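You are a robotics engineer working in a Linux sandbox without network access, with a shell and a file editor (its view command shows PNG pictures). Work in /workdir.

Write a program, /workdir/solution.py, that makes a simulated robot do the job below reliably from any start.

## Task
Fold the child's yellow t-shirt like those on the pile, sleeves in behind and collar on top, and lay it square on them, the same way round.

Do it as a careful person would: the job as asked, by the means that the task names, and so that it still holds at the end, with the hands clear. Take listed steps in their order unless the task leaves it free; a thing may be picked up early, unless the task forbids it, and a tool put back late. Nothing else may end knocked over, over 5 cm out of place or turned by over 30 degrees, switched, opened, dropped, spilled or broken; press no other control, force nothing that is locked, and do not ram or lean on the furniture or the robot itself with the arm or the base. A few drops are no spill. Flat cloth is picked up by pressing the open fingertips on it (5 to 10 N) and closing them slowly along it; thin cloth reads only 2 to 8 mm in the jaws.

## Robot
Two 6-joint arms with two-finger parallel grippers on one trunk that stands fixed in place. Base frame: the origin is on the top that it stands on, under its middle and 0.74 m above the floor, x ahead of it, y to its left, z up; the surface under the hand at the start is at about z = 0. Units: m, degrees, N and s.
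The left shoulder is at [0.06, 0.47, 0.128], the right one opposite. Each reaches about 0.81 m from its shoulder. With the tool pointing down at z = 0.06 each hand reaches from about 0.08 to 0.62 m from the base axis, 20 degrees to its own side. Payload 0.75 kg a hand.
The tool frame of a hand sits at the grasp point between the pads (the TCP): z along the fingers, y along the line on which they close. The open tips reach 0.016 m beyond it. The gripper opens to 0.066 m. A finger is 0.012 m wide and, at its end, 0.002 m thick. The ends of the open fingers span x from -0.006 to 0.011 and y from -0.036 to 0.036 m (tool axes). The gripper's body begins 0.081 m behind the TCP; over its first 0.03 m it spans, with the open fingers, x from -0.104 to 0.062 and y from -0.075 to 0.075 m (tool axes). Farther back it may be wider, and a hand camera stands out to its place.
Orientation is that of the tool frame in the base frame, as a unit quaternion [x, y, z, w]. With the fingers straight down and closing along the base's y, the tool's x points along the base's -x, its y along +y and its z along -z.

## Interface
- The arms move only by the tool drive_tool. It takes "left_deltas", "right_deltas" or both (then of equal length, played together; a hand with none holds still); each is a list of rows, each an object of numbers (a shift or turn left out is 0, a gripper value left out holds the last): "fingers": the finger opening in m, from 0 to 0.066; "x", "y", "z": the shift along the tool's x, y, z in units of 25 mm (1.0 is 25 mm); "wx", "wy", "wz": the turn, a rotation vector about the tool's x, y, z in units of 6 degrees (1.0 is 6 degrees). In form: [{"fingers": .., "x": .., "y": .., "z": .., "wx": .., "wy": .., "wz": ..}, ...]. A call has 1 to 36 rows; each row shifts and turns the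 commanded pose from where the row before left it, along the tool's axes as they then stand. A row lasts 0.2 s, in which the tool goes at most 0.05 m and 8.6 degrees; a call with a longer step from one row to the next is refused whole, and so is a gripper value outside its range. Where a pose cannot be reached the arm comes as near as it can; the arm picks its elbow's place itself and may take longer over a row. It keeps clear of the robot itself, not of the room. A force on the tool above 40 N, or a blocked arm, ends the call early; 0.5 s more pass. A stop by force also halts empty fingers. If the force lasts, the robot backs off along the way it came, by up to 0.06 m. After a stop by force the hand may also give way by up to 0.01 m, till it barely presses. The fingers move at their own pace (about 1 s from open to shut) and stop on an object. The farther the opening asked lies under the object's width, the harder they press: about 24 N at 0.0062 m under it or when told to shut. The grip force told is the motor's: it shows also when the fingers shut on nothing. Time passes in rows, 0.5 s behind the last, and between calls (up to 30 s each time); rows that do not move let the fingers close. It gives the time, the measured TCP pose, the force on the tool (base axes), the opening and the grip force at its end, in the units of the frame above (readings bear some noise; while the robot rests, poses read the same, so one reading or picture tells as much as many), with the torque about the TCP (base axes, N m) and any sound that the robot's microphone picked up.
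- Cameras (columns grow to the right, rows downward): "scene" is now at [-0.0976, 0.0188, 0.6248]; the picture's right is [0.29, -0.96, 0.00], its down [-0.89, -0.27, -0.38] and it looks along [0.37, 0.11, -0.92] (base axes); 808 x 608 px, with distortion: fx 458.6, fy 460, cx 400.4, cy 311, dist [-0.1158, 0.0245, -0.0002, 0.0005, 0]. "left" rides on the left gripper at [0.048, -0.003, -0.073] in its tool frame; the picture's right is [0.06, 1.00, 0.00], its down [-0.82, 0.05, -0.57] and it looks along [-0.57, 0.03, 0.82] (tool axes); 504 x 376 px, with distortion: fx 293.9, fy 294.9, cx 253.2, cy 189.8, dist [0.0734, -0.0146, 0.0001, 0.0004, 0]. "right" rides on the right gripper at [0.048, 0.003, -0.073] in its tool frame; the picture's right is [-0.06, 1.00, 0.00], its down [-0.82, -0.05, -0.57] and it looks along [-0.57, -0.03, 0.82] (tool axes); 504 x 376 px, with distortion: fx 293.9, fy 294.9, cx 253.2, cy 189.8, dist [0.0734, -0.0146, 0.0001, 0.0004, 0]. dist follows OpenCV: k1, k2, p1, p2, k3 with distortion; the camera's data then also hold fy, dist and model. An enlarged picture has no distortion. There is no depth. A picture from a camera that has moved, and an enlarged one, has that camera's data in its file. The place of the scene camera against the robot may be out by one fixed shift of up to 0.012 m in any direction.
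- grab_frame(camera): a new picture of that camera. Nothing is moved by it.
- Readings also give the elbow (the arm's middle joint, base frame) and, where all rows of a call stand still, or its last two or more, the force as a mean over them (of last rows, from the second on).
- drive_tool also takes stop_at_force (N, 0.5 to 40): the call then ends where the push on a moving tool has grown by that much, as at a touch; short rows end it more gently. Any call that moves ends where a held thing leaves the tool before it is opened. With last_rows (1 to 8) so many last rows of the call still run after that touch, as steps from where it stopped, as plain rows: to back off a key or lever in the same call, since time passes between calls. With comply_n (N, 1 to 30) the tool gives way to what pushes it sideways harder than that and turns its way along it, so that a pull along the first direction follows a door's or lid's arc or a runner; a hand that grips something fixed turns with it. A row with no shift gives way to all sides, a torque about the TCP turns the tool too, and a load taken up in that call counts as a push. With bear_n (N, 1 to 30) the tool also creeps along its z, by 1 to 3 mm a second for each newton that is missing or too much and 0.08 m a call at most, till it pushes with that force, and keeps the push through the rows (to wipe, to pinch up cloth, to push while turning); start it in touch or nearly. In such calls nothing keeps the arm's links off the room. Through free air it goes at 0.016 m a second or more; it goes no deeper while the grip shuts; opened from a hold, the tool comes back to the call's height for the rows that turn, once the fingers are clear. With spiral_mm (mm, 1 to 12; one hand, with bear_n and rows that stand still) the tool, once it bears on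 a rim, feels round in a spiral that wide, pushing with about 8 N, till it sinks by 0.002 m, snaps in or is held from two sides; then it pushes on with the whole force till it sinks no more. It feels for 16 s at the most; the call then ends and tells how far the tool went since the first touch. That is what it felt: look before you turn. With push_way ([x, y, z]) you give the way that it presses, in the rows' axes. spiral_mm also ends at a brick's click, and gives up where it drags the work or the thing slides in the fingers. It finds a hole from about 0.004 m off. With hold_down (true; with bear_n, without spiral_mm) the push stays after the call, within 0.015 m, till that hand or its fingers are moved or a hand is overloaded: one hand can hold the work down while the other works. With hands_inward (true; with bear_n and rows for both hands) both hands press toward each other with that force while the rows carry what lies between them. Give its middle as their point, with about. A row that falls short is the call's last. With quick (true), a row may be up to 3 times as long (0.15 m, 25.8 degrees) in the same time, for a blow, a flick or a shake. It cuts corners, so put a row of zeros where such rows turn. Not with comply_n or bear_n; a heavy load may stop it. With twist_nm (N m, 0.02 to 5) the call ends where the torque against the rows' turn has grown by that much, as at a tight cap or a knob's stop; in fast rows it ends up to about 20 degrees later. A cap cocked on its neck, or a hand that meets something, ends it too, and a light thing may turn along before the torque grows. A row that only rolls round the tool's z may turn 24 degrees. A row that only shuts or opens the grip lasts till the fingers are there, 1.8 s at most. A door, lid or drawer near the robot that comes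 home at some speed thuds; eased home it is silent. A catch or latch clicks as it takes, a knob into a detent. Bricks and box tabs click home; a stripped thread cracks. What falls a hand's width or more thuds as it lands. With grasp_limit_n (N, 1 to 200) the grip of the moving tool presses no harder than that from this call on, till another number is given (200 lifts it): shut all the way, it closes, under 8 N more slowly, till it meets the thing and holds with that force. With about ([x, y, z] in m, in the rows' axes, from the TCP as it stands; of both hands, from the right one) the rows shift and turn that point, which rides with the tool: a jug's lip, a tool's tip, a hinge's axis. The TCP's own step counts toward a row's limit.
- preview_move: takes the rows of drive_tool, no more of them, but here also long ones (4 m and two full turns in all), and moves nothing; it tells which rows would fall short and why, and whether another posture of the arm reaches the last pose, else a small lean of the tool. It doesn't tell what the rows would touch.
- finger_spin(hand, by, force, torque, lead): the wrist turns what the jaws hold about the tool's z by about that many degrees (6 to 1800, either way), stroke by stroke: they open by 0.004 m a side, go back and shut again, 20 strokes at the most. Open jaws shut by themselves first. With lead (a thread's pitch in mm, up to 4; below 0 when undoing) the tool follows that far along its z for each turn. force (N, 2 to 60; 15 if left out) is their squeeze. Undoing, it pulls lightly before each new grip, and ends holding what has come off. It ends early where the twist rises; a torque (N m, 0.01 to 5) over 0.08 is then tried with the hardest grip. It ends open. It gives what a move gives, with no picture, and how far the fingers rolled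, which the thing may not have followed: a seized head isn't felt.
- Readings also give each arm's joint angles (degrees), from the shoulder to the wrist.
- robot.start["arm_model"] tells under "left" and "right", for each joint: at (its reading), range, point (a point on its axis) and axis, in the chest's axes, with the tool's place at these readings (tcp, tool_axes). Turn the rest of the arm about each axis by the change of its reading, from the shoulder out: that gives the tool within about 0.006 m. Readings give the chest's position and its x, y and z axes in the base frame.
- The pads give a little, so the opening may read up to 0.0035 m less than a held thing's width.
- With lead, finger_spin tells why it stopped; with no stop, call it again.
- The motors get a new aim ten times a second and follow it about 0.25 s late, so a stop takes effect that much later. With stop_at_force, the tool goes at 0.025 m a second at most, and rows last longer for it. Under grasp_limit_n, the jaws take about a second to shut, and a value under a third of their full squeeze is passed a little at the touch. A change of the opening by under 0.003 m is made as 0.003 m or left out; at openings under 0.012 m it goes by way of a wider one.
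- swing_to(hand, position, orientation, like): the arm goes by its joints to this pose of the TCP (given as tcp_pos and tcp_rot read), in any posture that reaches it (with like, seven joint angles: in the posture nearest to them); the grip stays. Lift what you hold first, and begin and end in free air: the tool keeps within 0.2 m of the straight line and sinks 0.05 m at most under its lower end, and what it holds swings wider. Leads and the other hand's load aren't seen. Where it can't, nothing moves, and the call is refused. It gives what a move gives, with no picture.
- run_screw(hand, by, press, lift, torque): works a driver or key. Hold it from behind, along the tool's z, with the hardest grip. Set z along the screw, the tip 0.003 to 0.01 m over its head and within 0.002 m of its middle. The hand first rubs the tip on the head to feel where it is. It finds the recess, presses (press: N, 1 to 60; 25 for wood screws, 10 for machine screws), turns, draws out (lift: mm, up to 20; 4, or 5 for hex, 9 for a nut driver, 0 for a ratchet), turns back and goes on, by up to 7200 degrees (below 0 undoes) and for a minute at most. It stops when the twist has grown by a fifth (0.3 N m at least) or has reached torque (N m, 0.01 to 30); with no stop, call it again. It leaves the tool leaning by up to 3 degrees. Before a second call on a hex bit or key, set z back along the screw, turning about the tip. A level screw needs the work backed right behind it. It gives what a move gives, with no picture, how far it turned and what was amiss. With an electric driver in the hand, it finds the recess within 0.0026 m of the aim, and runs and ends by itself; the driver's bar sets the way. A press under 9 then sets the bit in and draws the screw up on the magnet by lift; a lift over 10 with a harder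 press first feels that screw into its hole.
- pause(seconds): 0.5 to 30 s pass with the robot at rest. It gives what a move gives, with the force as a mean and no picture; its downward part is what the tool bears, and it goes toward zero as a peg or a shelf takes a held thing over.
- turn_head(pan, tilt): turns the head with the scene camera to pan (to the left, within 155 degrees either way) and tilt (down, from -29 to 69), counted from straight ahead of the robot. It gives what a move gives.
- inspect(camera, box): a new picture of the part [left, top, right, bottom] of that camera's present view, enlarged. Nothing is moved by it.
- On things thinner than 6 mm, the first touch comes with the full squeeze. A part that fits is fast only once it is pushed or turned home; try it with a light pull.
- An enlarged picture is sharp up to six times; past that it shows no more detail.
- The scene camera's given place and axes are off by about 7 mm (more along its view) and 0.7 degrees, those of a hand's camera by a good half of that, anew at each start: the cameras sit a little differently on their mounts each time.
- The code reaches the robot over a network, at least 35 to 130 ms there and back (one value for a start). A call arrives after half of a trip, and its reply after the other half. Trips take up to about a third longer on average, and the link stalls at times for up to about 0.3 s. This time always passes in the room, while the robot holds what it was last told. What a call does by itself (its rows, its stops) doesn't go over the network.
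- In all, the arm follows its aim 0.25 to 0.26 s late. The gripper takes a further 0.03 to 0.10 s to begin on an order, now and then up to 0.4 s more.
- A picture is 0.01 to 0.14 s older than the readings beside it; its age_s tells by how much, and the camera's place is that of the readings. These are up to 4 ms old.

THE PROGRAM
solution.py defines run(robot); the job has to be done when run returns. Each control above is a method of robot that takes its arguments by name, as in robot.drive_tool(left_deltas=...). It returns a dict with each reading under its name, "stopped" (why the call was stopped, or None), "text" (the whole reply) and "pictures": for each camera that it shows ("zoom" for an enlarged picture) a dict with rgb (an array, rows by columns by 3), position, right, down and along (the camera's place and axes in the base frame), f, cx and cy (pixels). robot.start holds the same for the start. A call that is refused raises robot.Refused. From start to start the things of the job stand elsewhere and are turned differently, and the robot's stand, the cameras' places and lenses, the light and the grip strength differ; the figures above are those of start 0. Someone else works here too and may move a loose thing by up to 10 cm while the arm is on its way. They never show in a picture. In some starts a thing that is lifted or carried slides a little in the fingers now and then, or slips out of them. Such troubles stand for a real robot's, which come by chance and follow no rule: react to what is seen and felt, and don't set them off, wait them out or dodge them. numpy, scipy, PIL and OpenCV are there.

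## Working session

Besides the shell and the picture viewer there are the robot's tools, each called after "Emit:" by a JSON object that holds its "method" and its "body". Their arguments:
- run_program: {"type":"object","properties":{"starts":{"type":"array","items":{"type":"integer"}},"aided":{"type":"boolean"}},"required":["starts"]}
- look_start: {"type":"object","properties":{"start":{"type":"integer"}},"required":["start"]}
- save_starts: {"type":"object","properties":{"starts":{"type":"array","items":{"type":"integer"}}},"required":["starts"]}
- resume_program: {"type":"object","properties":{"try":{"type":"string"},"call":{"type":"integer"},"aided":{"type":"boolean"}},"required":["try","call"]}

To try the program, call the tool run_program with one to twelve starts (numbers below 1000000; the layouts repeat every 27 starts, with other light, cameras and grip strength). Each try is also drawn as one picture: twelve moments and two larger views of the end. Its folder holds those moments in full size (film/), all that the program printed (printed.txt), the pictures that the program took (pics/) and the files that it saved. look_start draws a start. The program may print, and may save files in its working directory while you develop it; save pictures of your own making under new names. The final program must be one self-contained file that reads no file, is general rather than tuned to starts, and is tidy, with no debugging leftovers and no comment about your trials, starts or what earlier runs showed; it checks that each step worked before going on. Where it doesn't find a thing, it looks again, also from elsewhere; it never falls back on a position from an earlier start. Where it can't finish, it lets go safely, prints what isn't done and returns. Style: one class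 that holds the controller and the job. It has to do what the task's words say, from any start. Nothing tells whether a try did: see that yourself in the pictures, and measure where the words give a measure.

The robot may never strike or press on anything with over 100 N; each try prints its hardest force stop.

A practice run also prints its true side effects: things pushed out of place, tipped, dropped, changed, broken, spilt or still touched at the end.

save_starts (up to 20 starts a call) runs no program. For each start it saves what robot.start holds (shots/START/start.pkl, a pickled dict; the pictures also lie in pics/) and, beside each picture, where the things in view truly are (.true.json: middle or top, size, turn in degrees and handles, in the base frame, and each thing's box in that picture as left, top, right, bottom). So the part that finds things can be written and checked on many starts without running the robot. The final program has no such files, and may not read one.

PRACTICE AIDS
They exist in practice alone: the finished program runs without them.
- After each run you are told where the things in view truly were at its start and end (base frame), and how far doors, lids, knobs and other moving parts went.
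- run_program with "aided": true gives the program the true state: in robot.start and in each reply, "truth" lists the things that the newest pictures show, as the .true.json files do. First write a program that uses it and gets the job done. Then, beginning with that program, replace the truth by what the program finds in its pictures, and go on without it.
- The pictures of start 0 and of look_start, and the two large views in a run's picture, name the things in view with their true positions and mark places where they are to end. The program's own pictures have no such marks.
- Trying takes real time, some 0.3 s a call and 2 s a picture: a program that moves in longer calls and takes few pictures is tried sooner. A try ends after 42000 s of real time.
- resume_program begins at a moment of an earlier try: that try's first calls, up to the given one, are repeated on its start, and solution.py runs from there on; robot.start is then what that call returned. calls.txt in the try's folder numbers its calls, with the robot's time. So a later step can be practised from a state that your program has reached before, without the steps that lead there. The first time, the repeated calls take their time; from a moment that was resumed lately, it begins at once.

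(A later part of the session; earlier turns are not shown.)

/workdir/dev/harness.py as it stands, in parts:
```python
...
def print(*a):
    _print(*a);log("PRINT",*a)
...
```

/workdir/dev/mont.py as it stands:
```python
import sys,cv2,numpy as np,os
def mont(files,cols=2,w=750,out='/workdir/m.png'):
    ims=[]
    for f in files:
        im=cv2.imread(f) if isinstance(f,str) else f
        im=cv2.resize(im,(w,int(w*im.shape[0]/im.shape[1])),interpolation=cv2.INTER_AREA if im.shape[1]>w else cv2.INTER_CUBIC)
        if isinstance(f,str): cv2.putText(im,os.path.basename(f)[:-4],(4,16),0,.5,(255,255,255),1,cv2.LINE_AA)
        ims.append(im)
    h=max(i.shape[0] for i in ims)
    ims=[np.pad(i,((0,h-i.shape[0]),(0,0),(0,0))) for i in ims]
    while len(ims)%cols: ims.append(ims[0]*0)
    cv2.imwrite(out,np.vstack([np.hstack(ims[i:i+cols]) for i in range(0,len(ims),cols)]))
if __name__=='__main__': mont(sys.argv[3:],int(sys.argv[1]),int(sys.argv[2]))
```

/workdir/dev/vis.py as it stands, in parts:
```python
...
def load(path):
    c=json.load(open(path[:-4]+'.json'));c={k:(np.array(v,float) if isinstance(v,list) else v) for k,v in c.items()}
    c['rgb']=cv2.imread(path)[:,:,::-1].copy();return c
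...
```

```bash
cd /workdir; cat dev/harness.py; cat dev/mk.py; cat dev/g1.py; cat dev/t9.py; cat dev/t10.py; cat dev/tv.py; cat dev/t8.py
```

```text
import time as _t, pickle as _p, base64 as _b, zlib as _z
_LOG=open("log.txt","w");_T0=_t.time();_print=print
def log(*a):
    _LOG.write(" ".join(str((x*1e3).round().astype(int)) if isinstance(x,np.ndarray) else f"{x:.4f}" if isinstance(x,float) else str(x) for x in a)+"\n");_LOG.flush()
def print(*a):
    _print(*a);log("PRINT",*a)
class Count:
    def __init__(s,r): s._r=r;s.start=r.start;s.n=0;s.Refused=r.Refused
    def __getattr__(s,k):
        f=getattr(s._r,k)
        def g(**a):
            s.n+=1;return f(**a)
        return g
class Dev(ShirtFolder):
    def __init__(s,robot):
        r=Count(robot);s.npic=0
        if STATE:
            s.__dict__.update(_p.loads(_z.decompress(_b.b64decode(STATE))));r.n=s.ncall;s.robot=r
        else: super().__init__(r)
    def checkpoint(s,name):
        s.ncall=s.robot.n;d={k:v for k,v in s.__dict__.items() if k!='robot'}
        d['state']={k:v for k,v in s.state.items() if k not in('pictures','truth')}
        d['overview']=dict(s.overview,rgb=s.overview['rgb']*0)
        _p.dump(d,open(f'ck_{name}.pkl','wb'));log('== CHECKPOINT',name,'call',s.ncall)
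    def follow(s,paths,**k):
        import sys
        f=sys._getframe(1);n=f.f_code.co_name
        while n in('move','follow'): f=f.f_back;n=f.f_code.co_name
        ok=super().follow(paths,**k);o=s.state
        for l in o['text'].split('\n'):
            if not l.startswith(('left_','right_','time_s','chest','head','left joints','right joints','truth')): log('   >>',l[:200])
        if n not in('calibrate','park') or not ok:
          for h in paths:
            p,R=s.pose(h)
            log(f"#{s.robot.n} {n[:9]} {h[0]} t{o['time_s']:.0f} r{_t.time()-_T0:.0f}",p,'e',p-s.goal[h][0],'F',o[h+'_ft_force'],'op',round(o[h+'_opening']*1e3,1).__str__(),o['stopped'] or '')
        return ok
    def picture(s,camera,box=None):
        import sys
        f=sys._getframe(1);n=f.f_code.co_name
        while n in('close_up','picture','look','snap'): f=f.f_back;n=f.f_code.co_name
        v=super().picture(camera,box);s.npic+=1;name=f'p{s.npic:02d}_{n}_{camera[0]}'
        cv2.imwrite(name+'.png',v['rgb'][:,:,::-1])
        _p.dump((dict(v,rgb=None),s.place(v),s.joint_error,s.mount_error),open(name+'.pkl','wb'))
        if n!='calibrate': log('   pic',name)
        return v
    def truth(s):
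        for t in s.robot.grab_frame(camera='scene').get('truth',[]): log('TRUTH',t)

IDS={0: [0.3505, 0.227, 0.2043], 1: [0.3116, 0.1671, 0.2459], 2: [0.3802, 0.1716, 0.2042], 3: [0.3231, 0.1426, 0.2387], 4: [0.3681, 0.1966, 0.2048], 5: [0.3598, 0.2119, 0.2049], 6: [0.374, 0.1851, 0.204], 7: [0.2988, 0.1912, 0.3017], 8: [0.3039, 0.1818, 0.2776], 9: [0.3137, 0.1624, 0.242], 10: [0.3176, 0.1556, 0.2488], 11: [0.3122, 0.1655, 0.232], 12: [0.384, 0.1638, 0.2039], 13: [0.3086, 0.1739, 0.2809]}
def which(robot): return min(IDS,key=lambda k:np.linalg.norm(np.array(IDS[k])-robot.start['left_tcp_pos']))
"""mk.py experiment.py [run checkpoint]"""
import sys,base64,zlib,pickle
d='/workdir/dev/';st='None'
if len(sys.argv)>2:
    b=open(f'/workdir/runs/{sys.argv[2]}/ck_{sys.argv[3]}.pkl','rb').read();st=repr(base64.b64encode(zlib.compress(b)).decode())
    print('resume',sys.argv[2],'call',pickle.loads(b)['ncall'])
core=open(d+'core.py').read().split('\n\ndef run(robot)')[0]
src=core+f'\nSTATE={st}\n'+open(d+'harness.py').read()+open(d+sys.argv[1]).read()
compile(src,'s','exec');open('/workdir/solution.py','w').write(src)
class X(Dev):
    def strip(s,name,z=.008):
        v=s.look();m=s.cloth(v,z);P=GRID[m];c,sz,a=cv2.minAreaRect(P[:,:2].astype(np.float32));a=(a+45)%90-45
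        al,ac=heading(a),heading(a+90);u,w=P@al,P@ac
        st=np.linspace(u.min()+.03,u.max()-.02,8);L=np.array([w[abs(u-t)<.003].max() for t in st]);R=np.array([w[abs(u-t)<.003].min() for t in st])
        k,_=np.polyfit(st,(L+R)/2,1);a+=np.degrees(k);al,ac=heading(a),heading(a+90);u,w=P@al,P@ac
        mid=np.median(w);far=u[abs(w-mid)<.015].max()
        log(name,'angle',a,'near',u.min(),'far',far,u.max(),'mid',mid,'width',L-R)
        return al,ac,al*u.min()+ac*mid,al*far+ac*mid,(L-R)[-1]
    def half(s,kind,H):
        al,ac,collar,hem,W=s.strip('STRIP');y=bearing(al);n=np.linalg.norm(hem-collar)
        if kind=='edge': G={'left':(hem-.011*al,lambda t:fingers_down(y-90,20,y-90),.03,.02)};drag=.05
        if kind=='straddle': G={'left':(hem-.009*al,lambda t:fingers_down(y,35-5*t,y),.03,.045)};drag=.07
        if kind=='twox': G={h:(hem-.013*al+sg*(W/2-.016)*ac,lambda t,sg=sg:fingers_down(y+sg*90,15,y-sg*90),.036,.022) for h,sg in(('left',1),('right',-1))};drag=.05
        if kind=='twoy': G={h:(hem-.012*al+sg*(W/2-.016)*ac,lambda t,sg=sg:turn(np.radians(17)*al*-sg)@fingers_down(y,20,y),.046,.04) for h,sg in(('left',1),('right',-1))};drag=.06
        s.move({h:(g[0]+.09*UP,g[1](0),g[2]) for h,g in G.items()},.04)
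        s.move({h:(g[0]+.04*UP,None,None) for h,g in G.items()},.02);s.settle(G,(1,1,0))
        s.move({h:(g[0]+(.004 if kind=='twoy' else -.001)*UP,None,None) for h,g in G.items()},.012)
        s.press(G,4);s.picture('left');log('held',s.shut(G,1));s.picture('left')
        for h in G: s.trim[h][:]=0
        s.move({h:(g[0]+.012*UP+drag*al,None,None) for h,g in G.items()},.015)
        if kind=='edge': pass
        P={h:[(p,g[1](t),0.) for p,t in s.arch(g[0]+drag*al+.012*UP,g[0]-((g[0]-collar)@al-drag-.012-g[3])*al+.04*UP,H,20)] for h,g in G.items()}
        s.follow({h:p[:10] for h,p in P.items()});s.look()
        s.follow({h:p[10:] for h,p in P.items()});s.look()
        s.move({h:(s.goal[h][0],None,.045) for h in G})
        s.move({h:(s.goal[h][0]-.02*al+.07*UP,None,None) for h in G},.02)
        s.park(G)
    def transfer(s,tilt,w,pile):
        al,ac,near,far,W=s.strip('PACK',.015);y=bearing(al);h='left'
        R=fingers_down(y-90,tilt,y+180);close=R[:,1]*np.sign(R[:,1]@al)
        low=far+.004*al;b=low-close*w/2
        s.move({h:(b+.09*UP,R,w)},.04);s.move({h:(b+.045*UP,None,None)},.02);s.settle([h],(1,1,0))
        s.move({h:(b-.001*UP,None,None)},.012);s.press([h],3);s.picture(h)
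        if tilt:
            g=s.goal[h][0];e=g+close*w/2*[0,0,1]-.006*al
            s.follow({h:[(g+(e-g)*t,R,w*(1-t)) for t in(.25,.5,.72,1)]});s.follow({h:[(e,R,0.)]})
        else: s.shut([h],1)
        s.picture(h);s.trim[h][:]=0;p=s.goal[h][0]*[1,1,0]
        s.follow({h:[(p+.01*UP+UP*.22*np.sin(t)-al*.09*(1-np.cos(t)),fingers_down(y-90,tilt*(1-t/1.57),y+180),0.) for t in np.linspace(0,1.57,11)[1:]]})
        s.picture('scene')
        A=heading(pile['yaw']-90);ya=bearing(A);c=np.array(pile['centre'])*[1,1,0]
        s.move({h:(np.array([.27,.12,.25]),fingers_down(y+10),None)},.03)
        s.move({h:(np.array([.28,.16,.25]),fingers_down(75),None)},.03);s.picture('scene')
        s.move({h:(c-.075*A+.25*UP,fingers_down(ya+90,35,ya+180),None)},.025);s.picture('scene')
        P=[(c+A*(-.075+.155*np.sin(t)**1.3)+UP*(.062+.165*np.cos(t)),fingers_down(ya+90,35+15*t/1.57,ya+180),0.) for t in np.linspace(0,1.57,13)]
        s.follow({h:P[:6]});s.picture('scene');s.follow({h:P[6:]});s.close_up(c[None],.17)
        s.move({h:(s.goal[h][0],None,.03)})
        s.move({h:(s.goal[h][0]+.04*A+.01*UP,None,None)},.012)
        s.move({h:(s.goal[h][0]+.1*UP,fingers_down(ya+90),None)},.03)
        s.move({h:(np.array([.4,.1,.25]),fingers_down(0),None)},.04);s.close_up(c[None],.17)
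V={0:('edge',.14,0,.05),1:('straddle',.14,30,.05),2:('twox',.14,30,.05),3:('twoy',.14,0,.05),4:('edge',.09,30,.06),5:('straddle',.09,0,.06),6:('twox',.09,0,.06),7:('twoy',.09,30,.06),8:('twox',.12,15,.05),9:('edge',.12,15,.05)}
def run(robot):
    s=X(robot);v=V[which(robot)];log(v)
    pile=[t for t in robot.start['truth'] if 'pink' in t['name']][0]
    s.state=s.robot.turn_head(pan=15,tilt=56);s.park();s.overview=s.picture('scene')
    log('misfit',s.calibrate())
    s.shirt=s.measure_shirt(s.cloth(s.close_up(GRID[s.cloth(s.overview)])))
    s.fold_side(1);s.fold_side(-1);s.checkpoint('two')
    s.half(*v[:2]);s.checkpoint('half')
    s.transfer(*v[2:],pile);s.truth()
from t6 import *
np.set_printoptions(suppress=True,precision=2,linewidth=170)
for s in(0,1,2):
  S=pickle.load(open(f'../shots/{s}/start.pkl','rb'));j=ShirtFolder(types.SimpleNamespace(start=S))
  L=pickle.load(open(f'../runs/010_start{s}/log.pkl','rb'))
  for h in HANDS:
    E=[];Sg=[];G=[];Js=[];prev=None
    for n,c,o in L:
        q=np.radians(o[h+'_joint angles']);R=Rotation.from_quat(c[h][1]).as_matrix();p=c[h][0]
        if prev is not None and np.linalg.norm(p-prev[0])>.005:
            qq=prev[2];sw=rotvec(R@prev[1].T);qq=j.solve(h,prev[0]-prev[1]@TIP,prev[1],qq);st=np.zeros(7)
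            for t in np.linspace(0,1,20)[1:]:
                Rt=turn(sw*t)@prev[1];q2=j.solve(h,prev[0]+(p-prev[0])*t-Rt@TIP,Rt,qq);st=np.clip(st+(q2-qq)/np.radians(.5),-1,1);qq=q2
            P,A,hg=j.chain(h,q);Js.append(np.cross(hg[:,1],P-hg[:,0]));E.append(q-qq);Sg.append(st)
            G.append(np.cross(hg[:,1],(hg[5,0]+P)/2-hg[:,0])[:,2])
        prev=(p,R,q)
    E,Sg,G,Js=map(np.array,(E,Sg,G,Js));r=E.copy();B=[]
    for k in range(7):
        X=np.c_[Sg[:,k],G[:,k]];b=np.linalg.solve(X.T@X+np.diag([.1,.02]),X.T@E[:,k]);r[:,k]-=X@b;B.append(b)
    c=lambda e:np.sqrt((np.einsum('nk,nkj->nj',e,Js)**2).mean(0))*1e3
    print(s,h,'fric',np.degrees(B).T[0],'grav',np.degrees(B).T[1],'sd',np.degrees(r.std(0)),c(E),c(r))
from tv import *
import glob,json
np.set_printoptions(suppress=True,precision=1,linewidth=170)
ims=[];ms=[]
for s in range(10):
    d=f'../runs/014_start{s}/';j,_=loadv(glob.glob(d+'p17*png')[0]);_,v=loadv(d+'p01_run_s.png')
    sh=j.cloth(v);top_=j.from_above(v,cv2.GaussianBlur(v['rgb'],(0,0),.8),.035).astype(float)
    flat=j.from_above(v,v['rgb'],0).astype(float)
    ring=(cv2.dilate(sh.astype(np.uint8),np.ones((41,41)))>0)&~(cv2.dilate(sh.astype(np.uint8),np.ones((15,15)))>0)
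    table=np.median(flat[ring],0);w=(top_+4)/(table+4);ch=1-w.min(2)/w.max(2)
    print(s,table)
    ims.append(np.ascontiguousarray(top_[50:550,600:1080][::-1,::-1,::-1].astype(np.uint8)));ms.append(cv2.applyColorMap(np.clip(ch*500,0,255).astype(np.uint8)[50:550,600:1080][::-1,::-1],cv2.COLORMAP_JET))
mont(ims[:5]+ms[:5]+ims[5:]+ms[5:],5,300)
"""tv.py x0 x1 y0 y1 z cols pics: calibrated top views"""
import sys,pickle,os;sys.path.insert(0,'/workdir/dev')
from core import *;from mont import mont;from vis import grid
def loadv(f):
    v,pl,je,me=pickle.load(open(f[:-4]+'.pkl','rb'));v['rgb']=cv2.imread(f)[:,:,::-1].copy()
    j=ShirtFolder.__new__(ShirtFolder);j.joint_error=je;j.mount_error=me;return j,v
def top(f,x,y,z,res):
    j,v=loadv(f);X,Y=np.meshgrid(np.arange(x[1],x[0],-res),np.arange(y[1],y[0],-res),indexing='ij')
    uv=j.project(v,np.stack([X,Y,X*0+z],-1)).astype(np.float32);im=grid(cv2.remap(v['rgb'],uv[...,0],uv[...,1],cv2.INTER_CUBIC),x,y,res)
    cv2.putText(im,f.split('/')[-2][:3]+' '+os.path.basename(f)[:-4],(30,im.shape[0]-6),0,.45,(255,255,255),1,cv2.LINE_AA);return im
if __name__=='__main__':
    a=list(map(float,sys.argv[1:6]));cols=int(sys.argv[6]);res=max(.0006,(a[3]-a[2])*cols/1600)
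    ims=[top(f,a[:2],a[2:4],a[4],res) for f in sys.argv[7:]];mont(ims,cols,ims[0].shape[1])
from t6 import *
S=pickle.load(open('../shots/0/start.pkl','rb'));j=ShirtFolder(types.SimpleNamespace(start=S))
def trace(h,poses,show=True):
    q=np.radians(S[h+'_joint angles']);p0,R0,_=j.chain(h,q);p0=p0+R0@TIP;worst=0;out=[]
    for p,R in poses:
        p=np.array(p,float);sw=rotvec(R@R0.T)
        for t in np.linspace(0,1,12)[1:]:
            Rt=turn(sw*t)@R0;q=j.solve(h,p0+(p-p0)*t-Rt@TIP,Rt,q);P,A,hg=j.chain(h,q);worst=max(worst,hg[3,0,1])
        p0,R0=p,R;out.append((np.degrees(q),hg[3,0,1]))
        if show: print((p*1e3).round(),np.degrees(q).round(),'elbow y',round(hg[3,0,1],3),'miss',round(np.linalg.norm(P+A@TIP-p),3))
    return out
if __name__=='__main__':
  for c,ya in(([.247,.363,0],36),([.255,.354,0],-26),([.275,.416,0],-25),([.312,.305,0],3)):
    c=np.array(c);A=heading(ya);print(c,ya)
    trace('left',[([.28,.02,.01],fingers_down(-90,30,180)),([.19,.02,.23],fingers_down(-90)),([.27,.12,.25],fingers_down(10)),([.27,.14,.25],fingers_down(ya+90)),(c-.075*A+.25*UP,fingers_down(ya+90,35,ya+180)),(c+.025*A+.18*UP,fingers_down(ya+90,42,ya+180)),(c+.08*A+.06*UP,fingers_down(ya+90,50,ya+180))])
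  trace('left',[([.47,.02,.01],fingers_down(-90)),([.14,.02,.04],fingers_down(-90))])
  trace('left',[([.47,.08,.01],fingers_down(90,15,-90)),([.14,.08,.04],fingers_down(90,15,-90))])
  trace('right',[([.47,-.04,.01],fingers_down(-90,15,90)),([.14,-.04,.04],fingers_down(-90,15,90))])
  print(turn(np.radians(17)*heading(0)*-1)@fingers_down(0,20,0)[:,2])
```

```bash
cd /workdir; ls runs/014_start2 runs/014_start2/film; cat runs/014_start2/log.txt | cut -c1-220; cat runs/014_start2/printed.txt | tail -20
```

```text
runs/014_start2:
calls.txt
ck_half.pkl
ck_two.pkl
film
film.png
log.txt
p01_run_s.pkl
p01_run_s.png
p02_calibrate_s.pkl
p02_calibrate_s.png
p03_calibrate_l.pkl
p03_calibrate_l.png
p04_calibrate_l.pkl
p04_calibrate_l.png
p05_calibrate_l.pkl
p05_calibrate_l.png
p06_calibrate_l.pkl
p06_calibrate_l.png
p07_calibrate_l.pkl
p07_calibrate_l.png
p08_calibrate_l.pkl
p08_calibrate_l.png
p09_calibrate_l.pkl
p09_calibrate_l.png
p10_calibrate_r.pkl
p10_calibrate_r.png
p11_calibrate_r.pkl
p11_calibrate_r.png
p12_calibrate_r.pkl
p12_calibrate_r.png
p13_calibrate_r.pkl
p13_calibrate_r.png
p14_calibrate_r.pkl
p14_calibrate_r.png
p15_calibrate_r.pkl
p15_calibrate_r.png
p16_calibrate_r.pkl
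p16_calibrate_r.png
p17_run_s.pkl
p17_run_s.png
p18_fold_side_r.pkl
p18_fold_side_r.png
p19_fold_side_l.pkl
p19_fold_side_l.png
p20_strip_s.pkl
p20_strip_s.png
p21_half_l.pkl
p21_half_l.png
p22_half_l.pkl
p22_half_l.png
p23_half_s.pkl
p23_half_s.png
p24_half_s.pkl
p24_half_s.png
p25_strip_s.pkl
p25_strip_s.png
p26_transfer_l.pkl
p26_transfer_l.png
p27_transfer_l.pkl
p27_transfer_l.png
p28_transfer_s.pkl
p28_transfer_s.png
p29_transfer_s.pkl
p29_transfer_s.png
p30_transfer_s.pkl
p30_transfer_s.png
p31_transfer_s.pkl
p31_transfer_s.png
p32_transfer_s.pkl
p32_transfer_s.png
p33_transfer_s.pkl
p33_transfer_s.png
pics
printed.txt
solution.py

runs/014_start2/film:
00_0s.png
01_13s.png
02_34s.png
03_46s.png
04_67s.png
05_78s.png
06_98s.png
07_117s.png
08_140s.png
09_150s.png
10_164s.png
11_164s.png
('twox', 0.14, 30, 0.05)
   pic p01_run_s
misfit 0.0007
   pic p17_run_s
#38 fold_side r t51 r52 [162 228  99] e [ 2 -2 -1] F [-4.5, -19.0, -1.8] op 30.0 
#39 fold_side r t52 r54 [161 233  56] e [1 2 6] F [0.6, 2.7, 3.7] op 30.0 
   pic p18_fold_side_r
#41 fold_side r t53 r55 [161 229  29] e [3 0 4] F [0.7, 3.3, 2.3] op 30.0 
#42 fold_side r t54 r72 [161 231   8] e [ 3  1 12] F [-1.1, -1.5, 6.9] op 30.0 
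#43 shut r t60 r196 [163 231   8] e [ 5  2 12] F [-0.5, -4.0, 5.7] op 3.4 
#44 fold_side r t63 r273 [154  41  41] e [-1  4  6] F [0.2, 1.9, 4.4] op 3.4 
#45 fold_side r t65 r294 [154  40  40] e [-1  3  5] F [-0.5, 1.3, 0.7] op 65.9 
#46 fold_side r t67 r296 [157  34  66] e [ 2 -4 -9] F [-0.5, -2.8, -3.1] op 65.9 
#47 fold_side r t68 r297 [159  73  64] e [ 4 -5 -1] F [-2.0, -10.1, 0.4] op 19.9 
#48 fold_side r t69 r298 [157  69  28] e [2 2 5] F [-0.1, 2.0, 3.7] op 19.9 
#49 fold_side r t71 r322 [155 -21  19] e [ 0  2 -4] F [1.6, 8.6, -1.8] op 19.9 
#50 fold_side r t72 r324 [157 -27  89] e [ 2 -4 -1] F [-1.2, -9.5, -0.9] op 19.9 
#52 fold_side l t78 r329 [ 160 -180   94] e [ 3  6 -6] F [-2.5, 11.2, -0.3] op 30.0 
#53 fold_side l t80 r330 [ 160 -186   52] e [3 0 2] F [0.6, -0.9, 3.4] op 30.0 
   pic p19_fold_side_l
#55 fold_side l t81 r331 [ 156 -179   26] e [3 0 1] F [-0.4, -1.6, 2.8] op 30.0 
#56 fold_side l t82 r345 [ 157 -183    7] e [ 4 -4 11] F [-0.1, 4.7, 9.2] op 30.0 
#57 shut l t87 r480 [ 159 -184    7] e [ 6 -5 11] F [-1.2, 6.2, 6.9] op 3.8 
#58 fold_side l t91 r560 [153   9  37] e [ 1 -4  2] F [1.4, -1.0, 4.1] op 3.8 
#59 fold_side l t92 r588 [153  10  36] e [ 2 -3  1] F [1.2, -2.2, 2.6] op 65.9 
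#60 fold_side l t94 r611 [154  15  64] e [  2   3 -11] F [-0.2, 0.7, -5.1] op 65.9 
#61 fold_side l t95 r613 [155 -24  62] e [ 4  3 -3] F [-0.4, 7.2, 1.6] op 19.9 
#62 fold_side l t96 r615 [153 -19  26] e [ 1 -2  3] F [-0.6, -2.1, 3.5] op 19.9 
#63 fold_side l t98 r646 [152  70  19] e [ 0 -3 -4] F [2.0, -6.5, -2.0] op 19.9 
#64 fold_side l t100 r661 [154  75  87] e [ 2  3 -3] F [-0.8, 6.5, -1.2] op 19.9 
== CHECKPOINT two call 65
   pic p20_strip_s
STRIP angle 0.6295 near 0.0617 far 0.4104 0.4240 mid 0.0220 width [152 152 151 153 154 155 156 157]
#67 half l t107 r667 [396  92  89] e [ 0  3 -1] F [-6.7, 6.5, -0.3] op 35.9 
#67 half r t107 r667 [398 -39  90] e [ 0 -3  0] F [-8.4, -8.6, -3.3] op 35.7 
#68 half l t108 r668 [401  88  45] e [ 5 -1  5] F [0.1, -0.5, 3.5] op 35.9 
#68 half r t108 r668 [403 -35  48] e [5 1 8] F [1.3, 1.6, 3.5] op 35.7 
#69 settle l t109 r668 [398  90  40] e [2 2 0] F [4.5, -3.1, 0.6] op 35.9 
#69 settle r t109 r668 [398 -37  41] e [ 1 -1  1] F [5.7, 4.6, 2.3] op 35.7 
#70 half l t110 r683 [398  87   4] e [ 1 -2  5] F [0.7, -0.8, 3.4] op 35.9 
#70 half r t110 r683 [398 -35   7] e [0 1 8] F [1.6, 1.4, 3.9] op 35.7 
#71 press l t111 r703 [398  86   3] e [ 2 -2 10] F [1.3, 1.0, 8.0] op 36.1 
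#71 press r t111 r703 [398 -35   3] e [0 1 9] F [1.3, 1.7, 4.8] op 35.7 
#72 press r t112 r722 [398 -34   2] e [ 1  2 11] F [0.7, 0.7, 6.8] op 35.7 
   pic p21_half_l
#74 shut l t117 r948 [396  84   3] e [-1 -5  9] F [-2.1, 2.6, 8.8] op 3.4 
#74 shut r t117 r948 [397 -32   2] e [ 0  5 11] F [-1.5, -1.5, 6.2] op 6.5 
held True
   pic p22_half_l
#76 half l t119 r1001 [443  87  11] e [-3 -2 -1] F [-9.0, 5.6, 1.6] op 3.2 
#76 half r t119 r1001 [444 -33  14] e [-4  3  2] F [-10.6, -8.8, -0.3] op 6.1 
#77 half l t121 r1067 [299  86 135] e [ 3 -2 -5] F [5.6, -8.1, 0.4] op 3.2 
#77 half r t121 r1067 [300 -36 135] e [ 3  1 -5] F [6.6, 9.2, 1.4] op 6.1 
   pic p23_half_s
#79 half l t124 r1147 [150  84  43] e [ 5 -2  3] F [1.3, -1.2, 2.3] op 3.2 
#79 half r t124 r1147 [151 -38  45] e [5 1 5] F [1.2, 1.3, 3.4] op 6.3 
   pic p24_half_s
#81 half l t126 r1187 [150  84  42] e [ 5 -2  2] F [0.7, 1.2, 2.6] op 45.1 
#81 half r t126 r1187 [151 -38  45] e [5 1 5] F [1.5, 1.2, 2.3] op 45.1 
#82 half l t127 r1217 [127  90  99] e [  3   4 -11] F [0.4, 0.4, -4.6] op 45.1 
#82 half r t127 r1217 [128 -43 101] e [ 2 -3 -9] F [1.0, -0.3, -4.9] op 45.1 
== CHECKPOINT half call 83
   pic p25_strip_s
PACK angle 1.2009 near 0.1055 far 0.2817 0.2817 mid 0.0231 width [156 158 155 153 152 151 150 151]
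#85 transfer l t134 r1228 [266  31 101] e [ 3  3 -1] F [-8.1, 10.3, -1.5] op 50.0 
#86 transfer l t135 r1228 [268  27  60] e [ 4 -1  3] F [2.0, -0.9, 2.8] op 50.0 
#87 settle l t136 r1229 [265  29  56] e [ 1  0 -2] F [4.0, -4.3, 1.7] op 50.0 
#88 transfer l t138 r1238 [264  28  15] e [ 1 -1  4] F [1.2, -0.9, 3.3] op 50.0 
#89 press l t138 r1247 [264  28  13] e [1 0 5] F [2.4, -1.4, 5.7] op 49.8 
   pic p26_transfer_l
#91 transfer l t140 r1282 [260  25   5] e [ 2 -3 10] F [5.1, -4.7, 10.6] op 6.5 
#92 transfer l t140 r1315 [260  25   5] e [ 2 -3 10] F [4.8, -4.7, 11.6] op 6.5 
   pic p27_transfer_l
#94 transfer l t143 r1395 [167  24 220] e [ -1  -2 -10] F [3.8, -14.0, 4.3] op 6.1 
   pic p28_transfer_s
#96 transfer l t147 r1509 [270 116 244] e [ 0 -4 -6] F [4.9, -8.0, 2.6] op 6.1 
#97 transfer l t150 r1620 [280 157 245] e [ 0 -3 -5] F [6.3, -7.4, 3.6] op 6.1 
   pic p29_transfer_s
#99 transfer l t152 r1726 [241 300 248] e [ 4 -1 -2] F [6.0, -3.5, 1.4] op 6.1 
   pic p30_transfer_s
#101 transfer l t154 r1786 [316 305 192] e [-2  0 -1] F [-7.6, 1.9, -3.0] op 6.1 
   pic p31_transfer_s
#103 transfer l t156 r1871 [391 306  63] e [-1 -4  1] F [-8.1, 1.6, 1.1] op 6.1 
   pic p32_transfer_s
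#105 transfer l t157 r1939 [391 306  62] e [-1 -3 -1] F [-8.5, 2.5, 0.7] op 30.0 
#106 transfer l t158 r1969 [432 306  70] e [ 0 -5 -2] F [-12.8, 3.0, -0.2] op 30.0 
#107 transfer l t160 r1991 [434 310 166] e [ 3 -1 -6] F [9.5, -2.5, 1.3] op 30.0 
#108 transfer l t164 r1994 [401 101 249] e [ 1  1 -1] F [-3.6, 4.4, -1.2] op 30.0 
   pic p33_transfer_s
TRUTH {'name': 'yellow t-shirt', 'centre': [0.369, 0.307, 0.056], 'corners': [[0.283, 0.367, 0.054], [0.291, 0.235, 0.045], [0.437, 0.242, 0.044], [0.429, 0.381, 0.07]], 'top_z': 0.079, 'own_corners': [[0.3, 0.262, 0.042
TRUTH {'name': 'folded pink t-shirt', 'centre': [0.312, 0.305, 0.03], 'size': [0.163, 0.178, 0.02], 'yaw': 93.0, 'tilt': 0, 'foot_top_z': [0.02, 0.04]}
TRUTH {'name': 'folded teal t-shirt', 'centre': [0.313, 0.313, 0.01], 'size': [0.163, 0.178, 0.02], 'yaw': 91.0, 'tilt': 0, 'foot_top_z': [-0.002, 0.022]}
```

View /workdir/start0/pics/000_scene.png

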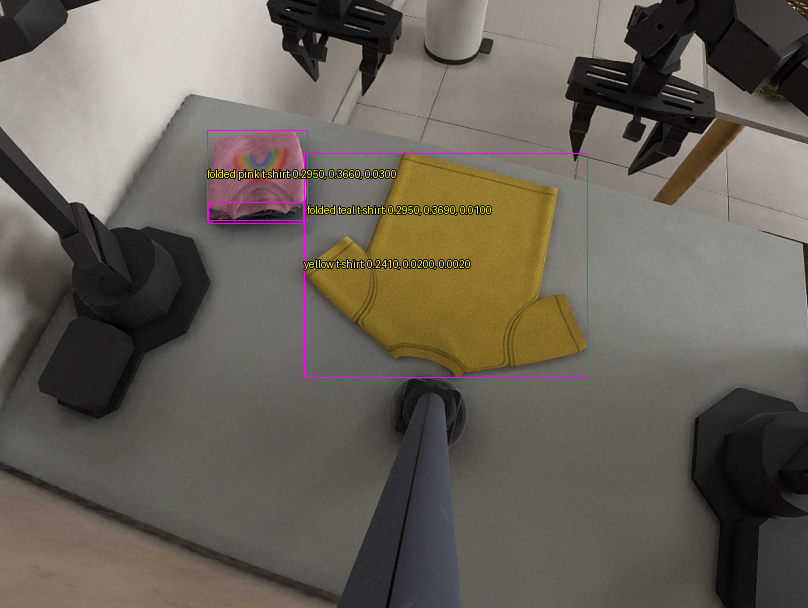

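```bash
cd /workdir; python3 dev/mont.py 4 420 runs/014_start2/p2[0345]*.png runs/014_start2/p2[6-9]*.png runs/014_start2/p3*.png; grep TRUTH runs/014_start2/log.txt | head -1
```

```text
TRUTH {'name': 'yellow t-shirt', 'centre': [0.369, 0.307, 0.056], 'corners': [[0.283, 0.367, 0.054], [0.291, 0.235, 0.045], [0.437, 0.242, 0.044], [0.429, 0.381, 0.07]], 'top_z': 0.079, 'own_corners': [[0.3, 0.262, 0.042], [0.317, 0.332, 0.048], [0.364, 0.252, 0.057], [0.36, 0.348, 0.069]], 'lies_open': 0.24, 'neck': [0.289, 0.31, 0.043]}
```

View /workdir/m.png

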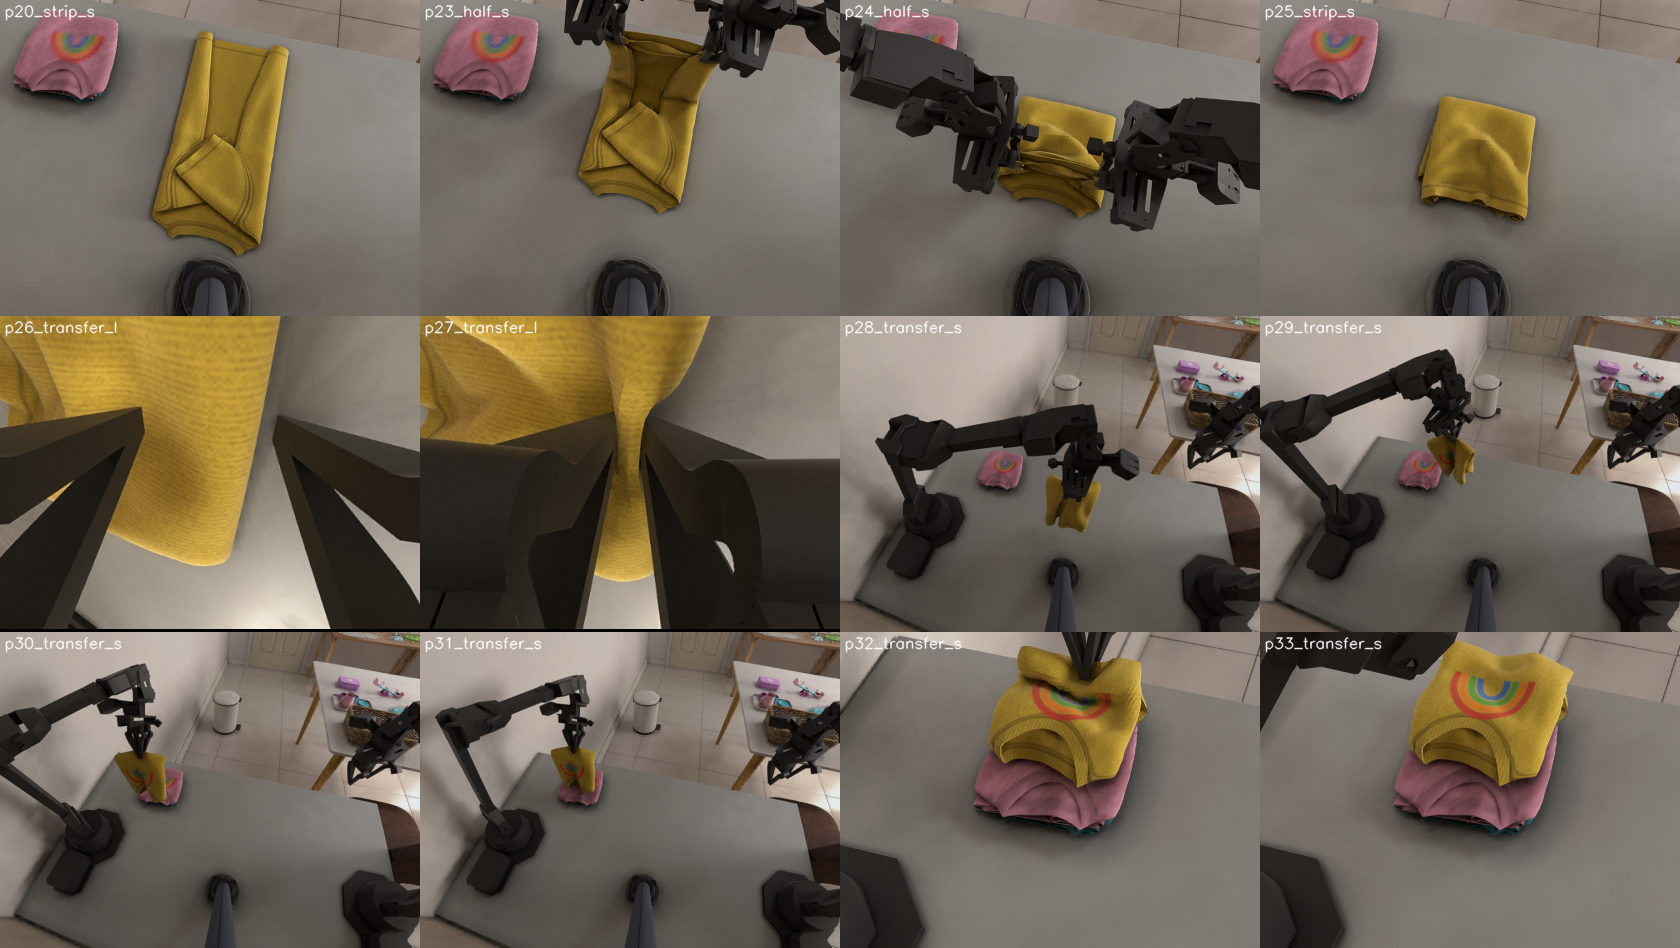

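View /workdir/runs/014_start2/film.png

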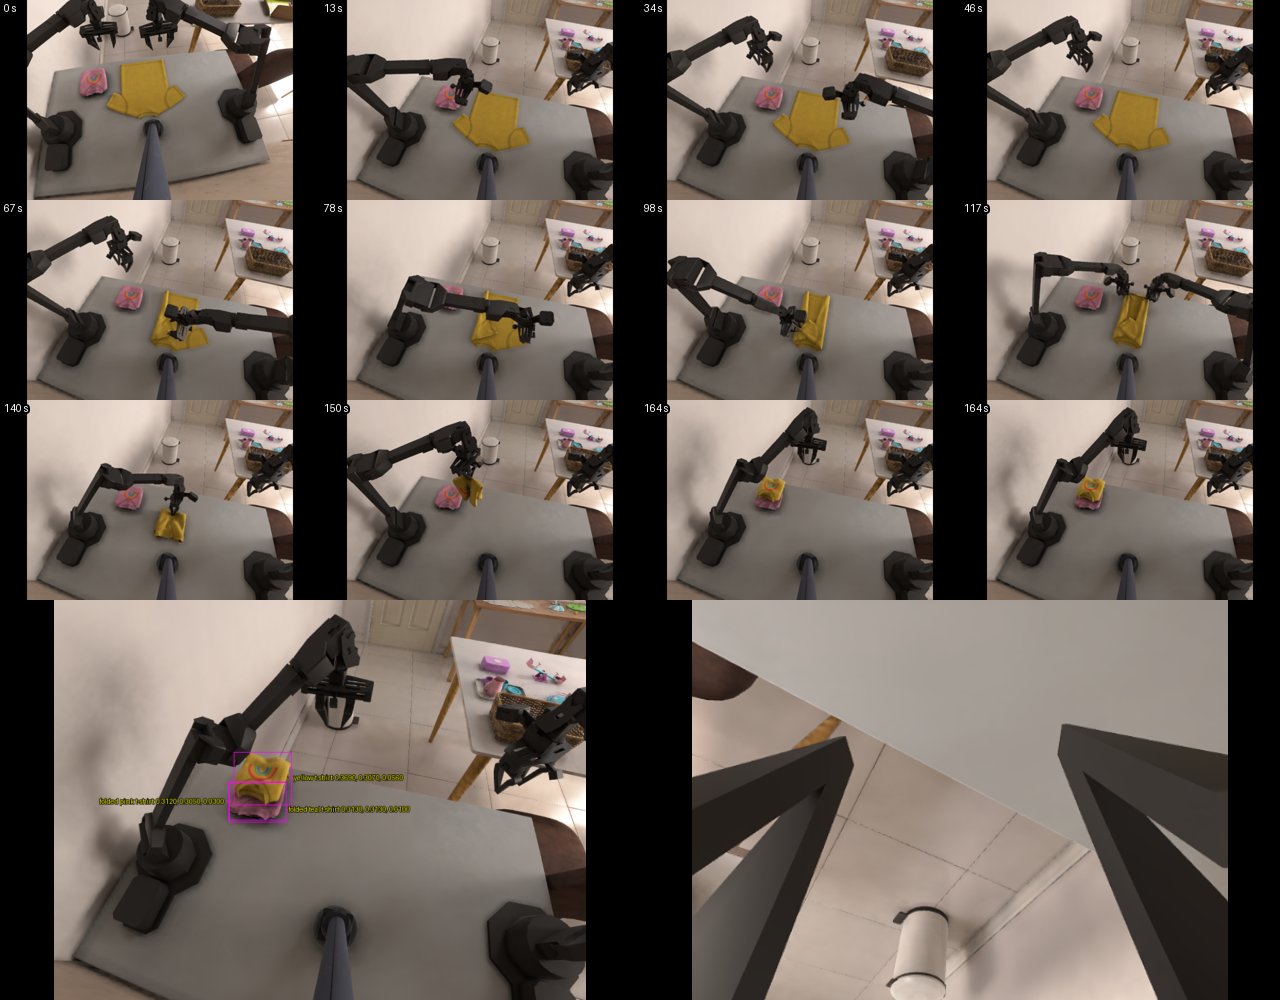

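```bash
cd /workdir/dev; cat t6.py | head -20; python3 -c "
import pickle,numpy as np
S=pickle.load(open('../shots/0/start.pkl','rb'))
for k,v in S['arm_model']['left'].items(): print(k,v)
print([k for k in S])
"; ls ../shots; cat ../runs/014_start2/calls.txt | sed -n 1,12p | cut -c1-200
```

```text
import sys,glob,re,pickle,json,time,types
from core import *
np.set_printoptions(suppress=True,precision=1,linewidth=170)
def shot(f):
    c=json.load(open(f[:-4]+'.json'));c['rgb']=cv2.imread(f)[:,:,::-1].copy();return c
def view(j,cam,f,state=None):
    if state: j.state=state
    j.robot.grab_frame=lambda camera:{'pictures':{'a':shot(f)}}
    return j.picture(cam)
KEY=[([.156,-.2,0],(-90,40,-90)),([.16,.04,.01],(-90,60,-90)),([.42,.09,0],(0,0,0)),([.09,.09,0],(0,0,0)),([.26,.02,0],(90,0,0)),([.38,.36,.05],(-90,40,180))]
def keyerr(j):
    out=[]
    for h,sg in(('left',1),('right',-1)):
        for p,(a,b,c) in KEY[:6 if sg>0 else 4]:
            p=np.array([p[0],.02+sg*(p[1]-.02),p[2]]);R=fingers_down(a*sg,b,c*sg)
            q=np.radians(j.robot.start[h+'_joint angles'])
            for _ in range(6): q=j.solve(h,p-R@TIP,R,q)
            s,t=j.displacement(j.chain(h,q)[2],j.joint_error[h]);out.append((t@p+s-p)*1e3)
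    return np.array(out)
if __name__=='__main__':
at [39.88, 4.72, 0.0, 88.73, 0.01, 87.91, 39.68]
range [[-175.0, 175.0], [-104.0, 70.0], [0.0, 0.0], [2.0, 178.0], [-175.0, 175.0], [-105.0, 126.0], [-175.0, 175.0]]
point [[0.06, 0.47, -0.048], [0.06, 0.47, 0.0], [0.06, 0.47, 0.0], [0.1245, 0.4161, 0.2941], [0.2777, 0.2881, 0.2821], [0.3543, 0.2241, 0.2761], [0.3524, 0.2257, 0.1714]]
axis [[0.0, 0.0, -1.0], [0.6412, 0.7674, 0.0], [0.0, 0.0, 0.0], [0.6412, 0.7674, 0.0], [-0.766, 0.64, 0.0602], [0.6412, 0.7674, -0.0001], [0.0182, -0.0151, 0.9997]]
slides [False, False, False, False, False, False, False]
tcp [0.3507, 0.2271, 0.0764]
tool_axes [[-0.9998, 0.0026, 0.0175], [0.0029, 0.9999, 0.0151], [-0.0174, 0.0151, -0.9997]]
['stopped', 'text', 'time_s', 'left_tcp_pos', 'left_tcp_rot', 'left_ft_force', 'left_wrist_torque', 'left_opening', 'left_gripper_force', 'left_joint angles', 'left_elbow', 'right_tcp_pos', 'right_tcp_rot', 'right_ft_force', 'right_wrist_torque', 'right_opening', 'right_gripper_force', 'right_joint angles', 'right_elbow', 'chest position', 'chest axes', 'head pan, tilt', 'pictures', 'arm_model']
0
1
10
11
12
13
2
3
4
5
6
7
8
9
1 1.3 s turn_head
2 3.1 s drive_tool
3 3.2 s grab_frame
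4 3.3 s inspect
5 5.1 s drive_tool
6 5.2 s grab_frame
7 7.8 s drive_tool
8 7.8 s grab_frame
9 13.2 s drive_tool
10 13.3 s grab_frame
11 14.9 s drive_tool
12 14.9 s grab_frame
```

```bash
cd /workdir; python3 dev/mont.py 4 400 runs/014_start2/p0[3-9]*.png runs/014_start2/p01*.png runs/014_start3/p0[3-5]*.png runs/014_start3/p01*.png
```

```text
(no output)
```

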